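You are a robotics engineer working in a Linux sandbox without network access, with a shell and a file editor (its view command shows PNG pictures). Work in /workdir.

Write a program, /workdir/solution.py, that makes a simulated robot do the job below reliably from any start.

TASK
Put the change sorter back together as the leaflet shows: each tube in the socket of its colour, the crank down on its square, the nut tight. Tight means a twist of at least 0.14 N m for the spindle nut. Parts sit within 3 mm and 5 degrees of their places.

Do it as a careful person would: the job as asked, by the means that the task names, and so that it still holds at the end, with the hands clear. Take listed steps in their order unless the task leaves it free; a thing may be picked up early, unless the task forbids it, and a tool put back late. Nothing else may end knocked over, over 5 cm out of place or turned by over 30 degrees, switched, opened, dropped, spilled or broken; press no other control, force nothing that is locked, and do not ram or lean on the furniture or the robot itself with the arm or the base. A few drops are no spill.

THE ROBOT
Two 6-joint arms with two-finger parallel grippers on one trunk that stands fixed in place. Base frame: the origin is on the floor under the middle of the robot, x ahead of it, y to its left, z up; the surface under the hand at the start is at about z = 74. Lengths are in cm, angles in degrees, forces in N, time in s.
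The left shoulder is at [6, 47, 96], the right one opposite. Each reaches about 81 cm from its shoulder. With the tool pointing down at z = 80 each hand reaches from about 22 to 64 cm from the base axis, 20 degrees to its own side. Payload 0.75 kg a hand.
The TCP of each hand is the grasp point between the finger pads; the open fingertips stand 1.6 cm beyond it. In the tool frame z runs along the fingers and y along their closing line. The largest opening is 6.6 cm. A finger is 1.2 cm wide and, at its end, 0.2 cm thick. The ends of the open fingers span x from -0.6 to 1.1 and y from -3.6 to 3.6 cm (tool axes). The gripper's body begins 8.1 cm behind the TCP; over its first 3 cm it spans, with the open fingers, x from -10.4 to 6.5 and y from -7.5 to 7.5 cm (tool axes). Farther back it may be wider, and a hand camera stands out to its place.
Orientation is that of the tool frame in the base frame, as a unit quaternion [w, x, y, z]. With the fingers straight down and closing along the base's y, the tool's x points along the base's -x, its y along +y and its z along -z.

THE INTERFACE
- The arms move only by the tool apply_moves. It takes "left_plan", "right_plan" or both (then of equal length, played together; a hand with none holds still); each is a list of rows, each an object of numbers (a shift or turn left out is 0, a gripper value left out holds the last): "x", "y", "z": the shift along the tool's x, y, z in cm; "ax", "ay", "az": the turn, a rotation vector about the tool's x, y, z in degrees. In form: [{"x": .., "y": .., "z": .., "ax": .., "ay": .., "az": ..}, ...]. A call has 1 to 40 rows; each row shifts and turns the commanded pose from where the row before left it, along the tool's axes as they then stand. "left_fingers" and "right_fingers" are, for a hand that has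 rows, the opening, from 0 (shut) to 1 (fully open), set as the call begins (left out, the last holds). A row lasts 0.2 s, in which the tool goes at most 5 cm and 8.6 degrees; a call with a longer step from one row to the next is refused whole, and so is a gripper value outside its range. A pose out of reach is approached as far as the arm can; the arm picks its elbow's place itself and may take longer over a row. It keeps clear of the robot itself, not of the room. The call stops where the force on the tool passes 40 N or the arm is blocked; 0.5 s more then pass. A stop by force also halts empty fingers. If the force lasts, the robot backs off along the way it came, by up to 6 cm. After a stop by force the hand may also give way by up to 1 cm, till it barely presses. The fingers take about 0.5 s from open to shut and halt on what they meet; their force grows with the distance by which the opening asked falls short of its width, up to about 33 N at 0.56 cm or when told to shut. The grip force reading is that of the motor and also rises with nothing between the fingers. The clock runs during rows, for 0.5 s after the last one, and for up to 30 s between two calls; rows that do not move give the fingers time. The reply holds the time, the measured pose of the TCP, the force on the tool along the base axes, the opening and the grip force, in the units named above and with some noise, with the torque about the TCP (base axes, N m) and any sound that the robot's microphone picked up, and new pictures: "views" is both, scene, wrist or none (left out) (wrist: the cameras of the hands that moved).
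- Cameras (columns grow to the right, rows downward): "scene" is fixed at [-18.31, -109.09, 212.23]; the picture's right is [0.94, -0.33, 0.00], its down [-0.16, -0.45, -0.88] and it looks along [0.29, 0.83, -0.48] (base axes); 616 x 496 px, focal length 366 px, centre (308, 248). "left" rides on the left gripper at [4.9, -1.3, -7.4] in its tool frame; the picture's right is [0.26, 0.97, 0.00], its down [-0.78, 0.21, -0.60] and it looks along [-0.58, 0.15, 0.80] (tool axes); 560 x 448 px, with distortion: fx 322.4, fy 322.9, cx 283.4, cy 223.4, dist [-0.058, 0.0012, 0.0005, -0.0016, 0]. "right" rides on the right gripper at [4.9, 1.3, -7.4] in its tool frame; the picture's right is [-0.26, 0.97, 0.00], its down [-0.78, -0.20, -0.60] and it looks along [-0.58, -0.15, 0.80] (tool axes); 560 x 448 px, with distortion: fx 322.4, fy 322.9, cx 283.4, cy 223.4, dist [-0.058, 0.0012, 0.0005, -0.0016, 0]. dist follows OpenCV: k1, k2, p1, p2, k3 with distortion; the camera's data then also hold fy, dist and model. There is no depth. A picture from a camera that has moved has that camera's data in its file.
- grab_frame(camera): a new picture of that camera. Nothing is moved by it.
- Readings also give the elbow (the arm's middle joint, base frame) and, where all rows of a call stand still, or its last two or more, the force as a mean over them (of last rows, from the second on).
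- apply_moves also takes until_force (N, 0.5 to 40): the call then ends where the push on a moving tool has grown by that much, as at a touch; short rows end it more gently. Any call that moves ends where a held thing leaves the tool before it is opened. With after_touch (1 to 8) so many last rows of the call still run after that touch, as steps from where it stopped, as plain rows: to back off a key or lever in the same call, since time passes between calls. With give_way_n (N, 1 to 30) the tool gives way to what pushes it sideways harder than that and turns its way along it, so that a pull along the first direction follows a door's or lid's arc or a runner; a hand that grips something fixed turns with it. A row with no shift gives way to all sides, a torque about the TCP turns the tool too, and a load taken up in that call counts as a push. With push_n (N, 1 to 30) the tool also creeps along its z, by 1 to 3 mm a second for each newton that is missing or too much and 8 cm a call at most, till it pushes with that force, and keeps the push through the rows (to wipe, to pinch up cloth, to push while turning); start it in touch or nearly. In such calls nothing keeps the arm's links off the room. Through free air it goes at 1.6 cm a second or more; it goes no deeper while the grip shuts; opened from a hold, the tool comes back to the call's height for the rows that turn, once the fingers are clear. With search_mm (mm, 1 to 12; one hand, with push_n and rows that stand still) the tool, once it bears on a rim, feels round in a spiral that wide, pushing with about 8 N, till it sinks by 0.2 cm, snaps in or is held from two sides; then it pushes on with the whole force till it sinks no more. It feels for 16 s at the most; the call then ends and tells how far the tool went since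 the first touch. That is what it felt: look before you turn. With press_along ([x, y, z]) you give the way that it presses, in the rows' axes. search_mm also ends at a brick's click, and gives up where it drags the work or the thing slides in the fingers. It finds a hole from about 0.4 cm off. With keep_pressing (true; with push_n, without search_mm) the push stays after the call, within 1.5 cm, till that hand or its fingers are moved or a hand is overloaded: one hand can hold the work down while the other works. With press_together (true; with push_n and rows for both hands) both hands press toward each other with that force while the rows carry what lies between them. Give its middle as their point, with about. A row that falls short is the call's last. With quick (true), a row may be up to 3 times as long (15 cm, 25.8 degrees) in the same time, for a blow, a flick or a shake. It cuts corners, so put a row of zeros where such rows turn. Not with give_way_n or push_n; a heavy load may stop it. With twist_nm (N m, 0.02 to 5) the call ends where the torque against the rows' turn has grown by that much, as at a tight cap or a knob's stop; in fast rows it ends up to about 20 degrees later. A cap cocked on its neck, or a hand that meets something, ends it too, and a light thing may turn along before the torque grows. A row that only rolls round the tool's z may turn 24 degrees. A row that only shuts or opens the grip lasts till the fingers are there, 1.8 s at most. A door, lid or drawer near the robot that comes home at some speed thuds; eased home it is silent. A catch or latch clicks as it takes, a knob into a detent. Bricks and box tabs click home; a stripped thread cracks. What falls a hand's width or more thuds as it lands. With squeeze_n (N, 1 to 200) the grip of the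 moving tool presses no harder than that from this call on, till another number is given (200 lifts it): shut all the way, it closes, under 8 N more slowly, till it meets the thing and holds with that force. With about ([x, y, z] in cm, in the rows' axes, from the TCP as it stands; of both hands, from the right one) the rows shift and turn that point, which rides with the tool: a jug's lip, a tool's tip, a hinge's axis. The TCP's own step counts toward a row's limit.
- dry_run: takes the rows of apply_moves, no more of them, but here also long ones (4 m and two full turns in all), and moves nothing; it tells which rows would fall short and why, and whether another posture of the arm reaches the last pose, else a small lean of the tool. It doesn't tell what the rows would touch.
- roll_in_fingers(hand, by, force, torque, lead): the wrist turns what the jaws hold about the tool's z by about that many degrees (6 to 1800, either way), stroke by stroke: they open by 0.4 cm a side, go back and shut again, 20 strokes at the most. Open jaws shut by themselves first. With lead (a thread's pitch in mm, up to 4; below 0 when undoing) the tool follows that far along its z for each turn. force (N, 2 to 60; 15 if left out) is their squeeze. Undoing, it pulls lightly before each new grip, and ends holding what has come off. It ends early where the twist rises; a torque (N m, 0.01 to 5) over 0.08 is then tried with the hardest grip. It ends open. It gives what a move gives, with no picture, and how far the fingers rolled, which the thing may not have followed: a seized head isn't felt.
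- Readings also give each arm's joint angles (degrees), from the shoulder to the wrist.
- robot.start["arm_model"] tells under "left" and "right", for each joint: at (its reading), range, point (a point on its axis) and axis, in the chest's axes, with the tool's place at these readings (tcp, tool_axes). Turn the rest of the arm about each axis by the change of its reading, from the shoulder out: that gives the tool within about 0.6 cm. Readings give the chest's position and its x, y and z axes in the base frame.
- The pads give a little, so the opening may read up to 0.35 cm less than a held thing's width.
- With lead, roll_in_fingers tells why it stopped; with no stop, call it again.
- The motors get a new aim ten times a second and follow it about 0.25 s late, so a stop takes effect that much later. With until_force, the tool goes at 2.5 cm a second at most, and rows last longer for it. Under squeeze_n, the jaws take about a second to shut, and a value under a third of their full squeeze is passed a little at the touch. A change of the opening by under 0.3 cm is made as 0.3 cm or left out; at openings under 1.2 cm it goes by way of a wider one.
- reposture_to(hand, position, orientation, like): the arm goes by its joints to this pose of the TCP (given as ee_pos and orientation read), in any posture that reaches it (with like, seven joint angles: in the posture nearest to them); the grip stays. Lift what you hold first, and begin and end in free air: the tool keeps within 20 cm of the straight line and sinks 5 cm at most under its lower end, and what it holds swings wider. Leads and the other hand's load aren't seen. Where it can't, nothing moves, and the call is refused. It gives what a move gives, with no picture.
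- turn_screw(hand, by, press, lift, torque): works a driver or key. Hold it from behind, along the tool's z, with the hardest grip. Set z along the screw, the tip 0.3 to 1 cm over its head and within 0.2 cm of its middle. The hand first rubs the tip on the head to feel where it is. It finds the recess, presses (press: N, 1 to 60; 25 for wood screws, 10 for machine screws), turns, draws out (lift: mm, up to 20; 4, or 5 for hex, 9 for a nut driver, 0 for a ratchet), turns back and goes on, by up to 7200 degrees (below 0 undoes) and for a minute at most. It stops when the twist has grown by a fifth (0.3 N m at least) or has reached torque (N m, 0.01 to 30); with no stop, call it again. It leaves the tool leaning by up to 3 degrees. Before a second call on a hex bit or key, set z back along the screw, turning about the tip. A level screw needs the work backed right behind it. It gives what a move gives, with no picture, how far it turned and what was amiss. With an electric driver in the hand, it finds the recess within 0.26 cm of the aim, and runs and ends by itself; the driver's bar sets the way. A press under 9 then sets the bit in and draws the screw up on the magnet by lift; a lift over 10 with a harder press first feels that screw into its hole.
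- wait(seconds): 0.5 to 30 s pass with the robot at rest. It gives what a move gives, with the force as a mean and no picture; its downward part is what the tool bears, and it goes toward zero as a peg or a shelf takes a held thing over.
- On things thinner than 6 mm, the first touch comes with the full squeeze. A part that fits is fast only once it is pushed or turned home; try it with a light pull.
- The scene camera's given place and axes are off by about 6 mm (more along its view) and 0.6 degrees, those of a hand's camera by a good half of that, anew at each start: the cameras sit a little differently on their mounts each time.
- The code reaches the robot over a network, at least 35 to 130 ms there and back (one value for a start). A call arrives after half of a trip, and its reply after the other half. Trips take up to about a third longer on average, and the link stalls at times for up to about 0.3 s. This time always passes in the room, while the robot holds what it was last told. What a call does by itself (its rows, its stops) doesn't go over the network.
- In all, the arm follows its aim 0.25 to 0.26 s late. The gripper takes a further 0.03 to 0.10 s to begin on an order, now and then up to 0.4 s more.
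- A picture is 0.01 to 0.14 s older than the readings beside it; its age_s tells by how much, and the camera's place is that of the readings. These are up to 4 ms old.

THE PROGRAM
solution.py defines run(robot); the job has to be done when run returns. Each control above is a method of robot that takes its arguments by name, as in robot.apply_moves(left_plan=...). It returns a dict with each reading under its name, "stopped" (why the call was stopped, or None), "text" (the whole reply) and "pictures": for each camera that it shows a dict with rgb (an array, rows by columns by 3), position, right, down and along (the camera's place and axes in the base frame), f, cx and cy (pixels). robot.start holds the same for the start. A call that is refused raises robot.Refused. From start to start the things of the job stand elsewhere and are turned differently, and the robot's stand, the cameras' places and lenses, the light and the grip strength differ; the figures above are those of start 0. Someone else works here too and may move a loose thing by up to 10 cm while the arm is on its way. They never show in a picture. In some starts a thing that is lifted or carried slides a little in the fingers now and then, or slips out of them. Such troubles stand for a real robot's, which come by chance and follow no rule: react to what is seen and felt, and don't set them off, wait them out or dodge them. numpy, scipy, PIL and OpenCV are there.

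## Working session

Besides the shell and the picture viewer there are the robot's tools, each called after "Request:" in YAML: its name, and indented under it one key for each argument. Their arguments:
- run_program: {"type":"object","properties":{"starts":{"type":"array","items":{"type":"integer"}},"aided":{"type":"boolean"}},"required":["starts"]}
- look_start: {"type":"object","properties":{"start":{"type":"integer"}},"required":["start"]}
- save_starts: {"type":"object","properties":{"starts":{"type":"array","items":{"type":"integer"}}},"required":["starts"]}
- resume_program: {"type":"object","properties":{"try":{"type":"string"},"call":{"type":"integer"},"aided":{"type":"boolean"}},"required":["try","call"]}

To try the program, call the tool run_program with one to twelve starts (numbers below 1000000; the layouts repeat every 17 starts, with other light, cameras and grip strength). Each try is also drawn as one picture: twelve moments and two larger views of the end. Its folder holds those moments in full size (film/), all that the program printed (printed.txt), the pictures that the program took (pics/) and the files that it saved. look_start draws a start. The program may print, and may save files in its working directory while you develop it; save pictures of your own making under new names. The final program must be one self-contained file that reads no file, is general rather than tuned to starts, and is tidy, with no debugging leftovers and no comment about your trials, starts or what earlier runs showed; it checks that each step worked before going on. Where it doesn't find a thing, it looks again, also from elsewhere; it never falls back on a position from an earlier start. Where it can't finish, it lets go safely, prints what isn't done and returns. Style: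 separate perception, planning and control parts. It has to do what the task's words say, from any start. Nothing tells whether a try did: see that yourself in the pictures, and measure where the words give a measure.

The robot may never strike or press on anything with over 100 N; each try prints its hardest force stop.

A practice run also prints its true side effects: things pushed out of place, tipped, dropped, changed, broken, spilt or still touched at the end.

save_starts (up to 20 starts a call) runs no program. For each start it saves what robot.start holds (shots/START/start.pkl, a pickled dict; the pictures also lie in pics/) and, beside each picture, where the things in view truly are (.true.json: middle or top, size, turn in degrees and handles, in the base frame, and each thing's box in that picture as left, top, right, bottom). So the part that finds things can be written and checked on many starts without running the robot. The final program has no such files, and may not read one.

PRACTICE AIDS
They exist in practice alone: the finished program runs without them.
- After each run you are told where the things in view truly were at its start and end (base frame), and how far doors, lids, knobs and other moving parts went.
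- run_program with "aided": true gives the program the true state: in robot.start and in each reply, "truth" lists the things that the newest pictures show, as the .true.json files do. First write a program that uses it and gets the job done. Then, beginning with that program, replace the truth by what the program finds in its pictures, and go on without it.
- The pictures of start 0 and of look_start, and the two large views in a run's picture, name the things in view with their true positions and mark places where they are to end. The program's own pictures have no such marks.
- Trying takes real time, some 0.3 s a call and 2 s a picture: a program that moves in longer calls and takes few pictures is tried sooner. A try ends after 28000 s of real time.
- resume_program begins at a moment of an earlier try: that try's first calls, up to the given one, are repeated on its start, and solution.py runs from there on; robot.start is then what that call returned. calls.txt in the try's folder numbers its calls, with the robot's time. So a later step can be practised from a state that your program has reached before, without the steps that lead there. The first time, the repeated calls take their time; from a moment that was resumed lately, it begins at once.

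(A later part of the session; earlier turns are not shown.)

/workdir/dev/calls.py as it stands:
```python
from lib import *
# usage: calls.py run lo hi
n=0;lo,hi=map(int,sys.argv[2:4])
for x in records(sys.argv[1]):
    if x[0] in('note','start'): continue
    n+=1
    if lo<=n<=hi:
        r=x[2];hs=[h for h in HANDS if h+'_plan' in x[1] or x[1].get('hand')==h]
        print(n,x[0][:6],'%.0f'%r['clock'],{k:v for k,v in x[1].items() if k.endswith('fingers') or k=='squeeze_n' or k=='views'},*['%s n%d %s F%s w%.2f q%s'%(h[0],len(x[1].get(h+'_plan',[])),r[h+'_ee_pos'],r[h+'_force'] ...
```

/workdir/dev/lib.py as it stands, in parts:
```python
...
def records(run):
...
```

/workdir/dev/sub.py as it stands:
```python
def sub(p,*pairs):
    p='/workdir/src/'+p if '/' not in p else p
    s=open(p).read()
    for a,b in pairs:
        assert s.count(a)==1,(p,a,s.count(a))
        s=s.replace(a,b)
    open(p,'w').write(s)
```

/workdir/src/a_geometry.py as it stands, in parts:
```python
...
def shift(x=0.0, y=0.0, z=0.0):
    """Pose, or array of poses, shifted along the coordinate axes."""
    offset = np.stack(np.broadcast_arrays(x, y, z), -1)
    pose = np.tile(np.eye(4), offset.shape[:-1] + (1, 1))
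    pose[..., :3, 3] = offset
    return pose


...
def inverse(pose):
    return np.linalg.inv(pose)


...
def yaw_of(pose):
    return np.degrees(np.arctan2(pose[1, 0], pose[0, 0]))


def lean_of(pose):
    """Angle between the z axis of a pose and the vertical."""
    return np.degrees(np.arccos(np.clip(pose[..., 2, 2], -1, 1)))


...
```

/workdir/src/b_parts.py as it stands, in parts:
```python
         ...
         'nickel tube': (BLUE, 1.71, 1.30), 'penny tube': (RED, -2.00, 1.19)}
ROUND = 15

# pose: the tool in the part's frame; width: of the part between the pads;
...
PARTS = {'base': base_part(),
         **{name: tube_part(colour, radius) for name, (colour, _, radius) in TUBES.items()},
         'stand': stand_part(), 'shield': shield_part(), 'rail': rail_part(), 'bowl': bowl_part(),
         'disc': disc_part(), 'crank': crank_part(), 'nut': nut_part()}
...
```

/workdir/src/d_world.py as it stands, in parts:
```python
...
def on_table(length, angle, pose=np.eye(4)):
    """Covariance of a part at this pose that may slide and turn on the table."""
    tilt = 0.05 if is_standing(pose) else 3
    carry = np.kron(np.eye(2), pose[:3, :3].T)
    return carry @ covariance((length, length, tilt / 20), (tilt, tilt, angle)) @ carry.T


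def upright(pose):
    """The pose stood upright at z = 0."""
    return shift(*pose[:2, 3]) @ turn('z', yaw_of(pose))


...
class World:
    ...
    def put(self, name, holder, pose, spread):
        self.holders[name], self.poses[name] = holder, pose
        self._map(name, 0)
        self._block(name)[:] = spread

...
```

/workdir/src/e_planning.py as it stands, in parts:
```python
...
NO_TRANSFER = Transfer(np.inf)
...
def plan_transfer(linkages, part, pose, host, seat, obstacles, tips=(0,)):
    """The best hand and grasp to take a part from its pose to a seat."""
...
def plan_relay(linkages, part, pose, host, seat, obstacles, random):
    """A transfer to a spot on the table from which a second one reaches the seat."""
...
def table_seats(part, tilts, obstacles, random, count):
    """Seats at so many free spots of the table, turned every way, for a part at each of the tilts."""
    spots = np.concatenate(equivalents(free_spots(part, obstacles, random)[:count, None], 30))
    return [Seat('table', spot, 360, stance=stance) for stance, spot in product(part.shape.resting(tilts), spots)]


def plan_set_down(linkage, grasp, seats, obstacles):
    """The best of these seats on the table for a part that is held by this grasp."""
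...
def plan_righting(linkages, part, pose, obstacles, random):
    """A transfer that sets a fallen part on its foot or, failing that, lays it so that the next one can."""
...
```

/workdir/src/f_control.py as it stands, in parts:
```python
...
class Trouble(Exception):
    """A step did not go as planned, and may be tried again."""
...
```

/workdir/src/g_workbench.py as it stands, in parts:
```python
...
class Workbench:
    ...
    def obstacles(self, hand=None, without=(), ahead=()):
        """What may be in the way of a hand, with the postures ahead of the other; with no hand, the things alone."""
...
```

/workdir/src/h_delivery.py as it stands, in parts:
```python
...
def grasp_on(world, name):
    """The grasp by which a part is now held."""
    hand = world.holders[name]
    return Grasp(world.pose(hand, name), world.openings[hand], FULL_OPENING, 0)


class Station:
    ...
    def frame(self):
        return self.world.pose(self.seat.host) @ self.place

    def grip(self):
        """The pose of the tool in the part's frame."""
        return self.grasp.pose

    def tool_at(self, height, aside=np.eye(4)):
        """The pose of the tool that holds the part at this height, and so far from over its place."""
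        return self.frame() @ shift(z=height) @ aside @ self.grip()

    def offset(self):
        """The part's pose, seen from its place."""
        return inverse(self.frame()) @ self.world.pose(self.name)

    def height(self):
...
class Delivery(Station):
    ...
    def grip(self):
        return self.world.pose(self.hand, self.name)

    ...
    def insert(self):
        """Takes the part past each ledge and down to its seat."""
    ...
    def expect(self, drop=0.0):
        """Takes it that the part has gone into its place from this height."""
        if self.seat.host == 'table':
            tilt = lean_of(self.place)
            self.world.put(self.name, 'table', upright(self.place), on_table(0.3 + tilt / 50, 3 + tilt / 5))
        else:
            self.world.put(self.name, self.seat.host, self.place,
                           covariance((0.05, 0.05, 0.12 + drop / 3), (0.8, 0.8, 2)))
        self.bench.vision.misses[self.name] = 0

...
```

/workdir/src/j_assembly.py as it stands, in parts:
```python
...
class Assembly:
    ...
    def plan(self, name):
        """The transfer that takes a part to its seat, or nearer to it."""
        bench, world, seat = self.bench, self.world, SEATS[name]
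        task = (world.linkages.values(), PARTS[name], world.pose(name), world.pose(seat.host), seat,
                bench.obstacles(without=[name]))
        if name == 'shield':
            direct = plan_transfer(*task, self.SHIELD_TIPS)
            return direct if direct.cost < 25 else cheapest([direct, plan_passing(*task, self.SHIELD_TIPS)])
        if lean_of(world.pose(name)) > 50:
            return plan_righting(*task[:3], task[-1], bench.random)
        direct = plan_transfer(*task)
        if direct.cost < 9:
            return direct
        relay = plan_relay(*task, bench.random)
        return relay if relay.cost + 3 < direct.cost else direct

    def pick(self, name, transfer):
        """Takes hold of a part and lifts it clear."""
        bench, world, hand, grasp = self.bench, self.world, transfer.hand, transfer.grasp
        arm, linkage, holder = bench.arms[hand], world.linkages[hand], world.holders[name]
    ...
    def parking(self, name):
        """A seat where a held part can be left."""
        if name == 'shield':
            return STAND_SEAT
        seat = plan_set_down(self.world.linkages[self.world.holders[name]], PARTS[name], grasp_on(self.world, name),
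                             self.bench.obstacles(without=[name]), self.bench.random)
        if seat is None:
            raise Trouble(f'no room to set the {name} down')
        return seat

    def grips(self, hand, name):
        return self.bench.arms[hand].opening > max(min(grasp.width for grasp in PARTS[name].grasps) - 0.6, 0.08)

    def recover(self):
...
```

```bash
cd /workdir; ls runs/035_start61 runs/035_start61/film; cat runs/035_start61/printed.txt | tail; cat dev/sub.py; cat dev/t_plan.py
```

```text
runs/035_start61:
calls.txt
cp_103.pkl
cp_111.pkl
cp_17.pkl
cp_32.pkl
cp_40.pkl
cp_56.pkl
cp_64.pkl
cp_80.pkl
cp_88.pkl
film
film.png
log.txt
looks.txt
pics
printed.txt
rec.pkl
solution.py

runs/035_start61/film:
00_0s.png
01_31s.png
02_49s.png
03_74s.png
04_105s.png
05_141s.png
06_172s.png
07_219s.png
08_276s.png
09_353s.png
10_419s.png
11_512s.png
Stopped: not found: shield.
def sub(p,*pairs):
    p='/workdir/src/'+p if '/' not in p else p
    s=open(p).read()
    for a,b in pairs:
        assert s.count(a)==1,(p,a,s.count(a))
        s=s.replace(a,b)
    open(p,'w').write(s)
from lib import *
LK=[Linkage(h) for h in HANDS];rng=np.random.default_rng(0)
for s in (map(int,sys.argv[1:]) if sys.argv[1:] else range(17)):
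    W=layout(s);W.pop('leaflet',None);line='%2d '%s;t0=time.time()
    for n,seat in SEATS.items():
        ob=Obstacles(74,[(PARTS[k].shape,T) for k,T in W.items() if k!=n]+[(Workbench.LEAFLET,shift(z=74)),(PLINTH,np.eye(4))])
        p=plan_transfer(LK,PARTS[n],W[n],W[seat.host],seat,ob,np.arange(-42,43,6) if n=='shield' else (0,));tag=''
        if p.cost>8 and n!='shield':
            r=plan_relay(LK,PARTS[n],W[n],W[seat.host],seat,ob,rng)
            if r.cost+2<p.cost: tag='R%s(%.0f,%.0f)%.1f '%(r.hand[0],*r.seat.pose[:2,3],r.cost);p=plan_transfer(LK,PARTS[n],shift(z=74)@r.seat.pose,W[seat.host],seat,ob)
        tg=equivalents(W[seat.host]@seat.pose,seat.turns)
        if p.hand is None: line+='| %-13s'%(n[:3]+' NONE');W[n]=tg[0];continue
        tl=180-lean_of(p.grasp.pose);tl*=-np.sign(p.grasp.pose[2,0]) if tl>1 else 1
        if lean_of(p.offset)>1: tag='T%.0f '%lean_of(p.offset)
        line+='| %-13s'%('%s %s%s%3.0f %.1f'%(n[:3],tag,p.hand[0],tl,p.cost));W[n]=tg[seat_costs(Linkage(p.hand),[p.grasp],W[seat.host],seat,ob)[0].argmin()]
    print(line,'%.0fs'%(time.time()-t0),flush=True)
```

```bash
cd /workdir; cat > /tmp/m.py <<'E'
import sys;sys.path.insert(0,'/workdir/dev')
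import cv2,glob,numpy as np
ims=[]
for s in (56,61,81):
    f=sorted(glob.glob(f'/workdir/runs/035_start{s}/film/*.png'))[-1]
    im=cv2.imread(f);print(im.shape);ims.append(im)
h=max(i.shape[0] for i in ims)
cv2.imwrite('/workdir/v/a.png',np.hstack(ims))
E
python3 /tmp/m.py; python3 dev/t_search.py 035_start61 shield 126 6 | cut -c1-170 | tail -20; cp v/a.png v/b.png; python3 /tmp/m.py
```

```text
(400, 640, 3)
(400, 640, 3)
(400, 640, 3)
133 left 14.8s FOUND [array([51. , 27.9,  4.4]), array([49.6, 16. , 15.9]), array([46.9, 19.8, 23.8])]
     [55.16 24.09  2.54] z [-0.96  0.28 -0.07] yaw -106 room -0.03 1.64 marks 0.24 ['1.00/0.70/0.99', '1.00/0.72/0.99']
     [55.15 24.13  1.34] z [-0.96  0.28  0.09] yaw -106 room -0.10 1.58 marks 0.24 ['1.00/0.65/0.99', '1.00/0.70/0.99']
     [41.9  28.05  0.38] z [ 0.93 -0.28  0.22] yaw 74 room -0.15 1.27 marks -0.09 ['0.95/0.70/0.98', '0.99/0.69/0.99']
135 left 14.6s FOUND [array([48.9, 28.1,  2.7]), array([42.8, 24. ,  3.4]), array([42.9, 24.6, -0.2])]
     [55.09 24.08  2.55] z [-0.96  0.28 -0.08] yaw -106 room -0.08 2.47 marks 0.36 ['1.00/0.70/0.99', '1.00/0.72/0.99', '1.00/0.73/0.97']
     [55.27 23.56  1.58] z [-0.94  0.28 -0.18] yaw -107 room -0.23 1.98 marks 0.24 ['0.98/0.60/0.98', '0.98/0.58/0.99', '0.90/0.64/0.97']
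     [41.84 28.06  0.48] z [ 0.94 -0.28  0.21] yaw 74 room -0.09 1.95 marks -0.12 ['0.94/0.70/0.98', '0.99/0.69/0.99', '0.98/0.72/1.00']
138 right 0.4s FOUND []
     [55.09 24.08  2.57] z [-0.96  0.28 -0.08] yaw -106 room -0.11 1.66 marks 0.24 ['1.00/0.72/0.99', '0.99/0.72/0.98']
     [42.39 -0.75  1.98] z [-0.  0.  1.] yaw -86 room 0.00 0.05 marks 0.00 ['0.18/0.40/0.09']
     [54.03 21.5   0.4 ] z [-0. -0.  1.] yaw 96 room 0.05 0.04 marks 0.00 ['0.97/0.21/0.07', '0.96/0.15/0.00']
140 right 14.6s  [array([ 67.5, -11.3,   3.5]), array([50.8, -9.9, -1.7]), array([ 47.9, -10.8,   6.5])]
     [ 73.5   -6.62 -14.19] z [-0.02  0.64  0.77] yaw -120 room -18.91 0.97 marks 0.00 ['0.37/0.01/0.00', '0.95/0.41/0.72', '0.83/0.78/0.89']
     [73.23 -2.86  1.75] z [-0.19 -0.73 -0.66] yaw 29 room -8.35 0.87 marks 0.00 ['1.00/0.55/0.92', '1.00/0.40/0.96']
     [55.1  24.07  2.63] z [-0.95  0.28 -0.11] yaw -106 room -0.16 0.84 marks 0.12 ['0.97/0.73/0.99']
142 right 14.4s  [array([ 73.5, -30.5,   1.7]), array([44.7, -9. , 17.5]), array([ 41.9, -11.6,  19.7])]
     [ 71.53 -35.99  -1.48] z [0.29 0.94 0.18] yaw 174 room -7.56 0.78 marks 0.00 ['0.74/0.52/0.82', '0.30/0.31/0.60', '1.00/0.37/0.69']
     [ 85.25 -32.11  -7.73] z [-0.74  0.17 -0.65] yaw -40 room -18.57 0.72 marks 0.08 ['0.71/0.33/0.73', '0.30/0.49/0.82', '1.00/0.41/0.41']
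     [ 69.15 -20.78   7.93] z [ 0.02 -1.   -0.01] yaw 2 room 3.03 0.68 marks 0.00 ['1.00/0.24/0.84', '1.00/0.52/0.91']
(400, 640, 3)
(400, 640, 3)
(400, 640, 3)
```

View /workdir/v/b.png

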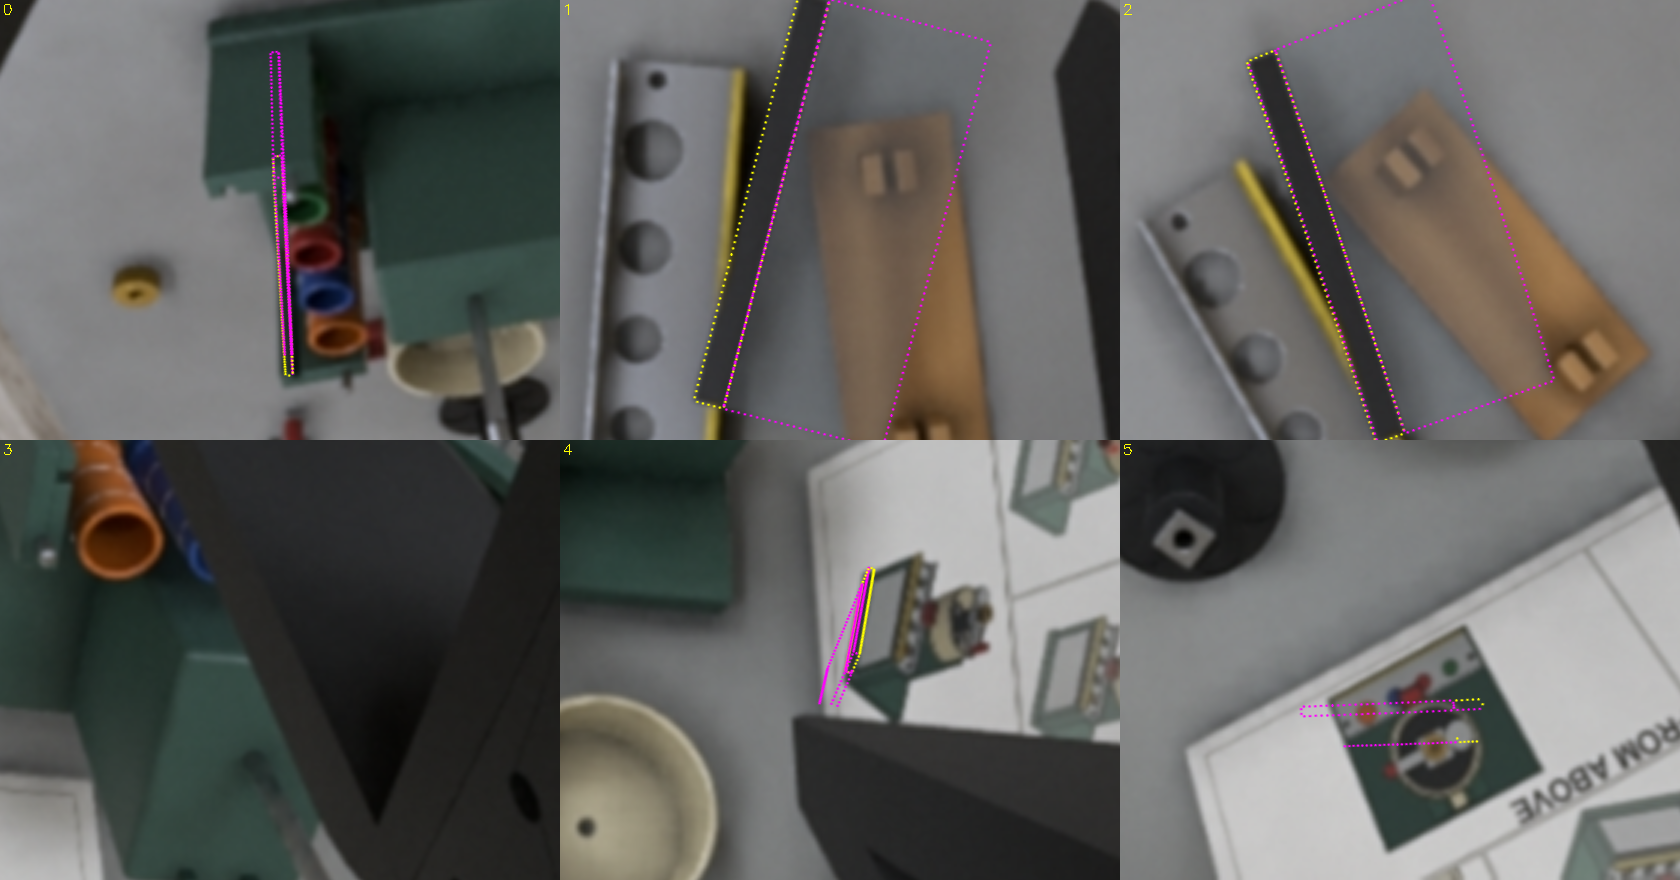

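```bash
cd /workdir; python3 dev/t_search.py 035_start56 shield 119 4 | cut -c1-170 | grep -A1 FOUND; cp v/a.png v/b.png;  python3 dev/t_search.py 035_start81 shield 139 4 | cut -c1-170 | grep -A1 FOUND; python3 -c "
import cv2,numpy as np
a=cv2.imread('v/a.png');b=cv2.imread('v/b.png');cv2.imwrite('v/a.png',cv2.resize(np.vstack([b,a]),None,fx=.6,fy=.6,interpolation=cv2.INTER_AREA))"; grep -h "left the tool" runs/03*/log.txt runs/02*/log.txt -B2 | cut -c1-120
```

```text
126 left 12.8s FOUND [array([37.7, 16.8, -1.8]), array([46.5, 18.7,  6.3]), array([47.3,  6.3,  8.9])]
     [46.57 19.23  0.52] z [ 0.02 -0.02  1.  ] yaw 71 room -0.20 1.51 marks 0.00 ['1.00/0.89/0.98', '0.96/0.89/0.70']
--
128 left 15.5s FOUND [array([38. , 17.2, -0.9]), array([41. , 17.3,  8.1]), array([44.8, 13.7,  7.9])]
     [46.44 19.22  0.45] z [ 0.03 -0.03  1.  ] yaw 71 room -0.11 2.04 marks 0.00 ['1.00/0.88/0.98', '1.00/0.89/0.70', '0.96/0.89/0.60']
--
131 right 11.4s FOUND [array([39.6, 13.3, -0.4]), array([41.5, 10.2,  1.3]), array([46.5,  2.9,  4.5])]
     [45.33 17.6  -1.41] z [-0.97 -0.12  0.21] yaw -83 room -1.65 1.38 marks -0.04 ['0.66/0.68/0.91', '0.70/0.76/0.99', '0.22/0.85/0.36']
146 left 4.9s FOUND [array([48.5, 35.3, 21.6])]
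     [57.12 30.49  0.24] z [ 0.01 -0.01  1.  ] yaw 78 room -0.15 1.56 marks 0.00 ['0.85/0.79/1.00', '0.86/0.82/0.99']
--
148 left 15.7s FOUND [array([58.1, 30.8,  4.4]), array([52.3, 10.9,  4. ]), array([59.7, 38.1,  4.4])]
     [57.11 30.52  0.19] z [0.01 0.   1.  ] yaw 78 room -0.17 2.30 marks 0.00 ['0.85/0.79/1.00', '0.86/0.82/0.99', '0.86/0.78/1.00']
--
151 right 7.8s FOUND [array([49.9, -2.1,  1.5]), array([55. , -1. , -1.2])]
     [57.11 30.53  0.19] z [0.01 0.   1.  ] yaw 78 room -0.17 1.55 marks 0.00 ['0.86/0.82/0.99', '0.86/0.78/1.00']
391  924 twists 24 [0.14 0.21 0.2  0.07 0.18 0.27 0.23 0.1 ] [0.06 0.07 0.04 0.06 0.04 0.03 0.05 0.08]
392  925 strokes 1 2 0.01 0.27
403  942 stroke cut short the left arm was stopped (stopped in row 5 (left hand): the held thing left the tool; the comm
--
317  694 strokes 3 0 0.45 0
330  733 strokes 3 0 0.29 0
343  767 stroke cut short the right arm was stopped (stopped in row 6 (right hand): the held thing left the tool; the co
346  772 strokes 3 0 0.20 0
353  791 stroke cut short the right arm was stopped (stopped in row 5 (right hand): the held thing left the tool; the co
359  801 stroke cut short the right arm was stopped (stopped in row 6 (right hand): the held thing left the tool; the co
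--
316  706 strokes 3 0 0.62 0
329  744 strokes 3 0 0.57 0
341  776 stroke cut short the right arm was stopped (stopped in row 14 (right hand): the held thing left the tool; the c
344  783 strokes 3 0 0.52 0
347  789 trouble the right arm was stopped (stopped in row 3 (right hand): the held thing left the tool; the commanded p
--
409  922 strokes 1 1 0.39 0.08
423  960 strokes 3 0 0.32 0
427  968 stroke cut short the right arm was stopped (stopped in row 12 (right hand): the held thing left the tool; the c
--
380  947 strokes 3 0 0.04 0
385  961 strokes 1 0 0.04 0
403  993 stroke cut short the left arm was stopped (stopped in row 3 (left hand): the held thing left the tool; the comm
--
416 1020 twists 24 [0.15 0.18 0.14 | -8.6 6.9 0.6] [0.09 0.06 0.01 | 3.4 5.2 4.0]
417 1021 strokes 1 2 0.04 0.18
426 1034 stroke cut short the left arm was stopped (stopped in row 4 (left hand): the held thing left the tool; the comm
--
254  538 grip crank 3.12 3.20 [0.00 -0.00 0.20 | 0.0 0.1 -0.0]
256  540 station crank disc right 2.53 0
258  545 trouble the right arm was stopped (stopped in row 9 (right hand): the held thing left the tool; the commanded p
--
259  528 pick nut right 20.67 lean 45 tip 0 base
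266  562 grip nut 2.65 2.80 [-0.01 0.00 0.14 | -0.0 -0.2 -0.0]
268  564 trouble the right arm was stopped (stopped in row 5 (right hand): the held thing left the tool; the commanded p
--
107  256 pick shield left 2.74 lean 25 tip 0 base
115  275 grip shield 0.32 0.40 [-0.03 0.00 -0.01 | -0.0 0.1 0.0]
117  278 trouble the left arm was stopped (stopped in row 6 (left hand): the held thing left the tool; the commanded pos
--
119  286 grip shield 0.32 0.40 [-0.07 -0.00 -0.04 | 0.0 -0.0 -0.0]
121  288 station shield base left 1.58 0.00
124  297 trouble the left arm was stopped (stopped in row 6 (left hand): the held thing left the tool; the commanded pos
--
 24   63 grip quarter tube 2.81 2.91 [0.08 0.00 -0.08 | -0.0 0.2 0.0]
 26   66 station quarter tube base left 0.59 0.00
 31   82 trouble the left arm was stopped (stopped in row 9 (left hand): the held thing left the tool; the commanded pos
--
155  337 pick bowl right 0.97 lean 0 tip 0 base
162  352 grip bowl 0.23 0.34 [-0.12 0.00 -0.18 | -0.0 -0.4 -0.0]
164  355 trouble the right arm was stopped (stopped in row 7 (right hand): the held thing left the tool; the commanded p
--
438 1078 CHECKPOINT hover nut
439 1080 home nut [-1.58 -0.06 -0.77 | 0.5 0.9 -1.1]
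442 1085 trouble in seat the right arm was stopped (stopped in row 9 (right hand): the held thing left the tool; the com
--
483 1204 CHECKPOINT hover nut
484 1207 home nut [0.60 -0.05 -0.69 | 0.2 -0.4 0.2]
487 1212 trouble in seat the right arm was stopped (stopped in row 8 (right hand): the held thing left the tool; the com
--
565 1249 strokes True 0.17 []
603 1335 strokes True 0.09 []
626 1383 trouble the left arm was stopped (stopped in row 3 (left hand): the held thing left the tool; the commanded pos
--
127  314 pick shield left 1.96 lean 10 tip 0 base
135  332 grip shield 0.29 0.40 [0.01 0.00 -0.05 | -0.0 -0.2 -0.0]
137  334 trouble the left arm was stopped (stopped in row 6 (left hand): the held thing left the tool; the commanded pos
--
128  306 pick shield left 7.87 lean 0 tip 12 base
137  334 grip shield 0.34 0.40 [0.51 -0.00 1.33 | 0.0 0.8 -0.0]
139  336 trouble the left arm was stopped (stopped in row 7 (left hand): the held thing left the tool; the commanded pos
--
230  463 pick disc right 3.05 lean 35 tip 0 base
236  476 grip disc 3.19 3.05 [0.05 0.00 0.03 | -0.0 -0.1 0.0]
238  478 trouble the right arm was stopped (stopped in row 6 (right hand): the held thing left the tool; the commanded p
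--
136  323 pick rail left 1.68 lean 20 tip 0 base
144  341 grip rail 0.32 0.36 [0.01 0.00 0.03 | -0.0 0.1 -0.0]
146  345 trouble the left arm was stopped (stopped in row 7 (left hand): the held thing left the tool; the commanded pos
--
171  404 trouble the base is not where it was
173  406 lose base
175  413 trouble the left arm was stopped (stopped in row 28 (left hand): the held thing left the tool; the commanded po
--
191  455 pick rail left 2.23 lean 10 tip 0 base
198  468 grip rail 0.32 0.36 [0.07 0.00 -0.00 | -0.0 -0.0 -0.0]
200  470 trouble the left arm was stopped (stopped in row 6 (left hand): the held thing left the tool; the commanded pos
--
539 1323 back 0.25 [([46.2, 2.7, 83.5], -84.0), ([47.9, 2.8, 92.5], 131.0)]
542 1328   shut 22 0.30 [-0.08, 0.06, -0.02] j6 -0.04 [2.2, -2.5, 0.0] 2.66 19.70 []
544 1333   stop the left arm was stopped (stopped in row 12 (left hand): the held thing left the tool; the commanded pos
```

View /workdir/v/a.png

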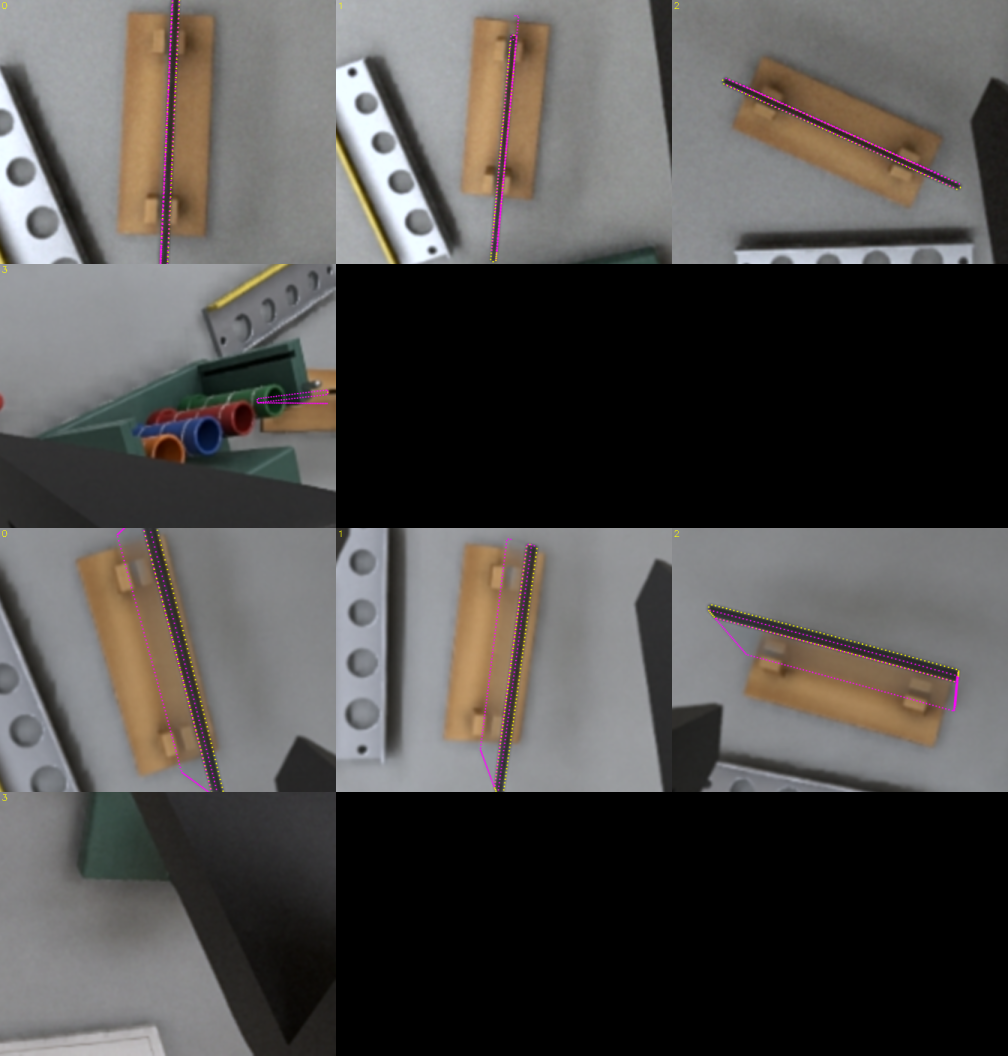

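```bash
cd /workdir; cat > /tmp/e.py <<'E'
import sys;sys.path.insert(0,'/workdir/dev')
from sub import sub
sub('h_delivery.py',
("        return self.frame() @ shift(z=height) @ aside @ self.grip()\n",
 "        return self.frame() @ shift(z=height) @ aside @ self.seat.stance @ self.grip()\n"),
("        return inverse(self.frame()) @ self.world.pose(self.name)\n",
 "        return inverse(self.frame()) @ self.world.pose(self.name) @ inverse(self.seat.stance)\n"),
("""            tilt = lean_of(self.place)
            self.world.put(self.name, 'table', upright(self.place), on_table(0.3 + tilt / 50, 3 + tilt / 5))
""",
"""            tilt = lean_of(self.seat.stance)
            pose = self.place @ self.seat.stance if tilt > FALLEN else self.place
            self.world.put(self.name, 'table', pose, on_table(0.3 + min(tilt / 50, 1), 3 + min(tilt / 5, 10), pose))
"""))
sub('b_parts.py',("ROUND = 15\n","ROUND = 15          # the step of the turns that are tried for a round part\nFALLEN = 55         # the lean beyond which a part does not settle on its foot\n"))
sub('j_assembly.py',
("""        if lean_of(world.pose(name)) > 50:
            return plan_righting(*task[:3], task[-1], bench.random)
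        direct = plan_transfer(*task)
        if direct.cost < 9:
            return direct
        relay = plan_relay(*task, bench.random)
        return relay if relay.cost + 3 < direct.cost else direct
""",
"""        direct = plan_transfer(*task)
        fallen = lean_of(world.pose(name)) > FALLEN
        if direct.cost < 9 and not fallen:
            return direct
        detour = NO_TRANSFER if fallen else plan_relay(*task, bench.random)
        if detour.hand is None and (fallen or direct.hand is None):
            detour = plan_righting(*task[:3], task[-1], bench.random)
        return detour if detour.cost + 3 * (not fallen) < direct.cost else direct
"""),
("""        seat = plan_set_down(self.world.linkages[self.world.holders[name]], PARTS[name], grasp_on(self.world, name),
                             self.bench.obstacles(without=[name]), self.bench.random)
        if seat is None:
            raise Trouble(f'no room to set the {name} down')
        return seat
""",
"""        part, obstacles = PARTS[name], self.bench.obstacles(without=[name])
        seats = table_seats(part, (*part.righting.tilts, *part.righting.sides), obstacles, self.bench.random, 20)
        parked = plan_set_down(self.world.linkages[self.world.holders[name]], grasp_on(self.world, name), seats, obstacles)
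        if np.isinf(parked.cost):
            raise Trouble(f'no room to set the {name} down')
        return parked.seat
"""),
("""        return self.bench.arms[hand].opening > max(min(grasp.width for grasp in PARTS[name].grasps) - 0.6, 0.08)
""",
"""        thinnest = min(grasp.width for grasp in (*PARTS[name].grasps, *PARTS[name].righting.grasps))
        return self.bench.arms[hand].opening > max(thinnest - 0.6, 0.08)
"""))
E
python3 /tmp/e.py; grep -E "twists|strokes|station nut" runs/035_start70/log.txt | cut -c1-120; cat > /tmp/y.py <<'E'
import sys;sys.path.insert(0,'/workdir/dev')
from lib import *
R=records(sys.argv[1]);lo=int(sys.argv[2])
for x in R:
    if x[0]=='note' and x[1]=='look' and x[2]['n']>=lo:
        P=x[2]['state']['world']['poses'];print(x[2]['n'],P['base'][:2,3],'%.1f'%yaw_of(P['base']),[(h[0],n[:4],round(s[4],2)) for h,n,s in x[2]['log'] if n=='base'])
E
python3 /tmp/y.py 035_start70 470; python3 dev/calls.py 035_start70 510 560 | cut -c1-200
```

```text
274  638 station nut base right 9.39 155
292  684 station nut base right 8.89 180
307  739 strokes True 0.53 []
317  772 strokes True 0.42 []
327  805 strokes True 0.29 []
338  840 strokes True 0.19 []
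349  873 strokes True 0.07 []
360  907 strokes False -0.03 []
373  931 twists 15 0.19 0.08
374  932 twists 15 0.10 0.08
375  934 twists 15 0.15 0.02
376  935 twists 15 0.15 0.06
377  937 twists 15 0.26 0.04
378  938 twists 15 0.05 0.03
379  940 twists 15 0.16 0.05
380  942 twists 15 0.18 0.06
383  950 strokes False -0.04 [0.26]
386  955 twists 24 0.24 0.08
387  956 twists 24 -0.07 0.08
388  958 twists 24 0.19 0.02
389  959 twists 24 0.20 0.06
390  961 twists 24 0.28 0.04
393  967 strokes False -0.04 [0.26 0.28]
396  972 twists 24 0.23 0.08
397  973 twists 24 0.02 0.08
398  975 twists 24 0.16 0.02
399  976 twists 24 0.26 0.06
400  978 twists 24 0.26 0.04
401  980 twists 24 -0.01 0.03
406  990 strokes False -0.08 [0.26 0.28 0.26]
434 1064 station nut base right 8.13 155
445 1089 station nut base right 8.74 180
479 1190 station nut base right 9.20 165
490 1216 station nut base right 8.94 180
500 1253 strokes False -0.04 []
513 1278 twists 15 0.02 0.05
514 1280 twists 15 0.11 0.04
515 1282 twists 15 0.11 0.05
520 1290 strokes False -0.04 [0.11]
523 1295 twists 24 0.03 0.05
524 1296 twists 24 0.14 0.04
525 1298 twists 24 0.02 0.05
530 1306 strokes False -0.06 [0.11 0.14]
533 1312 twists 24 0.06 0.05
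534 1314 twists 24 0.09 0.04
535 1315 twists 24 -0.01 0.05
540 1324 strokes False -0.07 [0.11 0.14 0.09]
543 1328 twists 200 0.07 0.05
544 1330 twists 200 0.19 0.04
545 1331 twists 200 0.14 0.05
550 1339 strokes False -0.07 [0.11 0.14 0.09 0.19]
553 1343 twists 200 0.08 0.05
554 1345 twists 200 0.15 0.04
555 1346 twists 200 0.14 0.05
560 1354 strokes False -0.06 [0.11 0.14 0.09 0.19 0.15]
563 1359 twists 200 0.10 0.05
564 1360 twists 200 0.15 0.04
569 1368 strokes False -0.05 [0.11 0.14 0.09 | 10.9 8.6 8.6]
572 1372 twists 200 0.06 0.05
573 1374 twists 200 0.22 0.04
574 1375 twists 200 0.34 0.05
577 1380 strokes False -0.04 [0.11 0.14 0.09 0.19 0.15 0.15 0.34]
471 [39.63 -6.16] -172.9 [('r', 'base', np.float64(0.13))]
473 [39.63 -6.16] -172.9 [('r', 'base', np.float64(0.13))]
479 [39.63 -6.16] -172.9 [('r', 'base', np.float64(0.21))]
481 [39.63 -6.16] -172.9 [('l', 'base', np.float64(0.07)), ('r', 'base', np.float64(0.1))]
483 [39.63 -6.16] -172.9 [('l', 'base', np.float64(0.08)), ('r', 'base', np.float64(0.11))]
490 [39.39 -5.71] -172.9 [('l', 'base', np.float64(0.1)), ('r', 'base', np.float64(0.16))]
492 [39.37 -5.66] -172.9 [('l', 'base', np.float64(0.12)), ('r', 'base', np.float64(0.21))]
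494 [39.36 -5.65] -172.9 [('l', 'base', np.float64(0.11))]
500 [39.38 -5.61] -172.8 [('l', 'base', np.float64(0.12))]
520 [39.4  -5.62] -172.9 [('l', 'base', np.float64(0.11))]
530 [39.46 -5.54] -172.8 [('l', 'base', np.float64(0.11))]
540 [39.43 -5.54] -172.8 [('l', 'base', np.float64(0.11))]
550 [39.52 -5.5 ] -172.8 [('l', 'base', np.float64(0.12))]
560 [39.62 -5.26] -172.7 [('l', 'base', np.float64(0.12))]
569 [39.61 -5.14] -172.7 [('l', 'base', np.float64(0.11))]
577 [39.62 -5.06] -172.7 [('l', 'base', np.float64(0.11))]
580 [39.62 -5.05] -172.8 [('l', 'base', np.float64(0.11))]
582 [39.59 -5.02] -172.7 [('r', 'base', np.float64(0.11))]
510 apply_ 1273 {} r n27 [39.73, -5.4, 95.0] F[0.1, 0.2, -0.7] w4.23 q[  51.   35.   60.   -0.   81. -133.]  []
511 apply_ 1274 {} r n3 [39.8, -5.67, 94.39] F[-1.8, -2.5, -1.6] w4.23 q[  51.   35.   60.   -1.   81. -133.]  []
512 apply_ 1276 {'right_fingers': 0.0, 'squeeze_n': 15} r n3 [39.93, -5.75, 94.41] F[1.8, 1.0, 0.4] w2.69 q[  51.   35.   60.   -1.   81. -133.]  []
513 apply_ 1278 {} r n4 [39.94, -5.67, 94.36] F[-4.1, -7.5, 0.4] w2.67 q[  51.   36.   60.   -1.   81. -111.]  []
514 apply_ 1280 {} r n4 [40.36, -5.94, 94.37] F[-3.3, -10.5, -0.6] w2.65 q[ 50.  36.  59.  -1.  81. -88.]  []
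515 apply_ 1282 {} r n4 [40.58, -6.38, 94.38] F[-7.3, -14.4, 0.9] w2.37 q[ 50.  36.  59.  -1.  82. -66.]  []
516 apply_ 1283 {} r n4 [40.61, -6.47, 94.59] F[-0.6, -1.5, 6.2] w1.61 q[ 50.  36.  59.  -1.  83. -43.] stopped in row 4 (right hand): the held thing left the tool; []
517 repost 1284 {} r n0 [40.57, -6.57, 94.58] F[-0.8, -1.5, -3.5] w1.56 q[ 50.  36.  59.  -1.  83. -43.]  []
518 apply_ 1286 {'right_fingers': 0.6363636363636365} r n3 [40.7, -6.58, 94.59] F[0.5, 0.2, -1.1] w4.16 q[ 50.  36.  59.  -1.  83. -43.]  []
519 apply_ 1289 {} r n15 [39.55, -5.5, 94.85] F[-1.7, -2.0, -1.0] w4.16 q[  51.   35.   60.   -0.   81. -134.]  []
520 apply_ 1290 {'views': 'wrist'} l n1 [30.04, 11.09, 94.42] F[0.1, 0.3, -0.6] w6.60 q[-38.   6. 121. -69.  45.  60.]  []
521 apply_ 1292 {} r n3 [39.8, -5.56, 94.69] F[-0.4, 1.0, -0.4] w4.16 q[  51.   35.   60.   -1.   81. -133.]  []
522 apply_ 1293 {'right_fingers': 0.0, 'squeeze_n': 24} r n3 [39.89, -5.74, 94.69] F[0.0, 1.0, 0.5] w2.67 q[  51.   35.   60.   -1.   81. -133.]  []
523 apply_ 1295 {} r n4 [40.07, -5.69, 94.65] F[-4.7, -8.2, -0.2] w2.65 q[  51.   35.   59.   -1.   81. -111.]  []
524 apply_ 1296 {} r n5 [40.39, -5.91, 94.59] F[-2.8, -8.1, 2.7] w2.65 q[ 50.  36.  59.  -1.  81. -89.]  []
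525 apply_ 1298 {} r n4 [40.62, -6.29, 94.62] F[-7.1, -15.2, 2.5] w2.37 q[ 50.  36.  59.  -1.  82. -66.]  []
526 apply_ 1300 {} r n4 [40.74, -6.61, 94.66] F[-0.6, -0.7, 3.2] w0.90 q[ 50.  36.  58.  -1.  83. -44.] stopped in row 3 (right hand): the held thing left the tool; []
527 repost 1301 {} r n0 [40.89, -7.18, 94.8] F[-2.0, -3.6, -1.9] w0.00 q[ 49.  36.  58.  -1.  84. -44.]  []
528 apply_ 1302 {'right_fingers': 0.6363636363636365} r n3 [40.91, -6.53, 94.97] F[3.5, 4.1, 0.5] w4.21 q[ 50.  36.  58.  -1.  83. -44.]  []
529 apply_ 1306 {} r n15 [39.52, -5.53, 94.84] F[-2.8, -4.0, -1.8] w4.21 q[  51.   35.   60.   -0.   81. -134.]  []
530 apply_ 1306 {'views': 'wrist'} l n1 [30.04, 11.09, 94.42] F[-0.6, 0.7, 0.4] w6.60 q[-38.   6. 121. -69.  45.  60.]  []
531 apply_ 1308 {} r n3 [39.85, -5.42, 94.6] F[1.6, 2.0, -0.9] w4.21 q[  51.   36.   59.   -1.   81. -134.]  []
532 apply_ 1310 {'right_fingers': 0.0, 'squeeze_n': 24} r n3 [40.04, -5.68, 94.53] F[0.4, -1.6, 0.0] w2.67 q[  51.   35.   59.   -1.   81. -134.]  []
533 apply_ 1312 {} r n4 [40.22, -5.69, 94.49] F[-0.8, -3.7, 1.9] w2.65 q[  51.   36.   59.   -1.   81. -111.]  []
534 apply_ 1314 {} r n5 [40.4, -5.92, 94.46] F[-5.4, -11.8, -0.3] w2.62 q[ 50.  36.  58.  -1.  82. -88.]  []
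535 apply_ 1315 {} r n4 [41.1, -6.47, 94.56] F[-5.2, -13.1, 1.8] w1.33 q[ 50.  36.  58.  -1.  83. -66.]  []
536 apply_ 1317 {} r n5 [40.77, -6.48, 94.76] F[-1.0, -0.5, 6.2] w0.00 q[ 50.  36.  58.  -1.  83. -43.] stopped in row 5 (right hand): the held thing left the tool; []
537 repost 1318 {} r n0 [41.11, -7.02, 94.75] F[-0.3, -1.6, -1.0] w0.00 q[ 49.  36.  58.  -1.  84. -43.]  []
538 apply_ 1319 {'right_fingers': 0.6363636363636365} r n3 [40.8, -6.52, 94.83] F[0.8, 0.1, -0.4] w4.21 q[ 50.  36.  58.  -1.  83. -43.]  []
539 apply_ 1323 {} r n15 [39.72, -5.38, 94.89] F[-1.0, -1.4, -0.3] w4.21 q[  51.   35.   60.   -1.   81. -133.]  []
540 apply_ 1324 {'views': 'wrist'} l n1 [30.04, 11.09, 94.42] F[0.4, -0.1, -0.1] w6.60 q[-38.   6. 121. -69.  45.  60.]  []
541 apply_ 1326 {} r n3 [39.69, -5.5, 94.47] F[0.2, -0.4, -0.2] w4.21 q[  51.   36.   59.   -1.   82. -133.]  []
542 apply_ 1327 {'right_fingers': 0.0, 'squeeze_n': 200} r n3 [39.75, -5.62, 94.44] F[0.0, -0.1, -0.2] w2.65 q[  51.   36.   59.   -1.   82. -133.]  []
543 apply_ 1328 {} r n4 [39.99, -5.55, 94.42] F[-2.6, -6.6, 0.3] w2.65 q[  51.   36.   59.   -1.   82. -111.]  []
544 apply_ 1330 {} r n4 [40.42, -5.81, 94.44] F[-2.6, -9.9, 0.1] w2.60 q[ 50.  36.  59.  -1.  82. -88.]  []
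545 apply_ 1331 {} r n4 [40.63, -6.25, 94.43] F[-4.0, -9.9, 5.7] w2.32 q[ 50.  36.  58.  -1.  82. -66.]  []
546 apply_ 1332 {} r n4 [41.36, -6.93, 94.5] F[4.9, 4.1, 0.4] w0.00 q[ 49.  36.  58.  -2.  83. -44.] stopped in row 4 (right hand): the held thing left the tool; []
547 repost 1333 {} r n0 [41.38, -6.91, 94.64] F[1.4, 0.8, -0.9] w0.00 q[ 49.  36.  58.  -2.  83. -44.]  []
548 apply_ 1335 {'right_fingers': 0.6363636363636365} r n3 [41.49, -6.98, 94.77] F[-1.2, -1.5, -0.7] w4.21 q[ 49.  36.  58.  -1.  83. -44.]  []
549 apply_ 1338 {} r n15 [39.54, -5.35, 94.77] F[-2.6, -1.9, -0.1] w4.21 q[  51.   35.   60.   -0.   81. -134.]  []
550 apply_ 1339 {'views': 'wrist'} l n1 [30.04, 11.09, 94.42] F[-0.1, 0.0, 0.9] w6.60 q[-38.   6. 121. -69.  45.  60.]  []
551 apply_ 1341 {} r n3 [39.9, -5.38, 94.86] F[-2.2, -3.4, -1.2] w4.21 q[  51.   36.   58.   -1.   82. -134.]  []
552 apply_ 1342 {'right_fingers': 0.0, 'squeeze_n': 200} r n3 [40.0, -5.55, 94.77] F[-1.1, -1.7, 0.8] w2.65 q[  51.   36.   59.   -1.   82. -134.]  []
553 apply_ 1343 {} r n4 [40.11, -5.48, 94.72] F[-2.5, -6.3, 1.8] w2.62 q[  51.   36.   58.   -1.   82. -111.]  []
554 apply_ 1345 {} r n5 [40.53, -5.77, 94.7] F[-5.0, -10.2, 1.0] w2.60 q[ 50.  36.  58.  -1.  82. -89.]  []
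555 apply_ 1346 {} r n4 [40.75, -6.17, 94.73] F[-6.7, -13.3, 3.2] w2.32 q[ 50.  36.  57.  -1.  83. -66.]  []
556 apply_ 1348 {} r n4 [41.28, -6.55, 94.64] F[3.1, 2.7, 1.7] w0.00 q[ 49.  36.  58.  -2.  83. -47.] stopped in row 3 (right hand): the held thing left the tool; []
557 repost 1348 {} r n0 [41.26, -6.57, 94.81] F[-1.9, -2.1, -1.6] w0.00 q[ 49.  36.  57.  -2.  83. -47.]  []
558 apply_ 1350 {'right_fingers': 0.6363636363636365} r n3 [41.55, -6.53, 94.84] F[4.6, 3.6, 0.9] w4.16 q[ 49.  36.  57.  -1.  83. -47.]  []
559 apply_ 1353 {} r n14 [39.71, -5.26, 94.94] F[-3.4, -2.2, -0.4] w4.16 q[  51.   35.   59.   -1.   81. -133.]  []
560 apply_ 1354 {'views': 'wrist'} l n1 [30.04, 11.09, 94.42] F[0.7, 1.2, 0.4] w6.60 q[-38.   6. 121. -69.  45.  60.]  []
```

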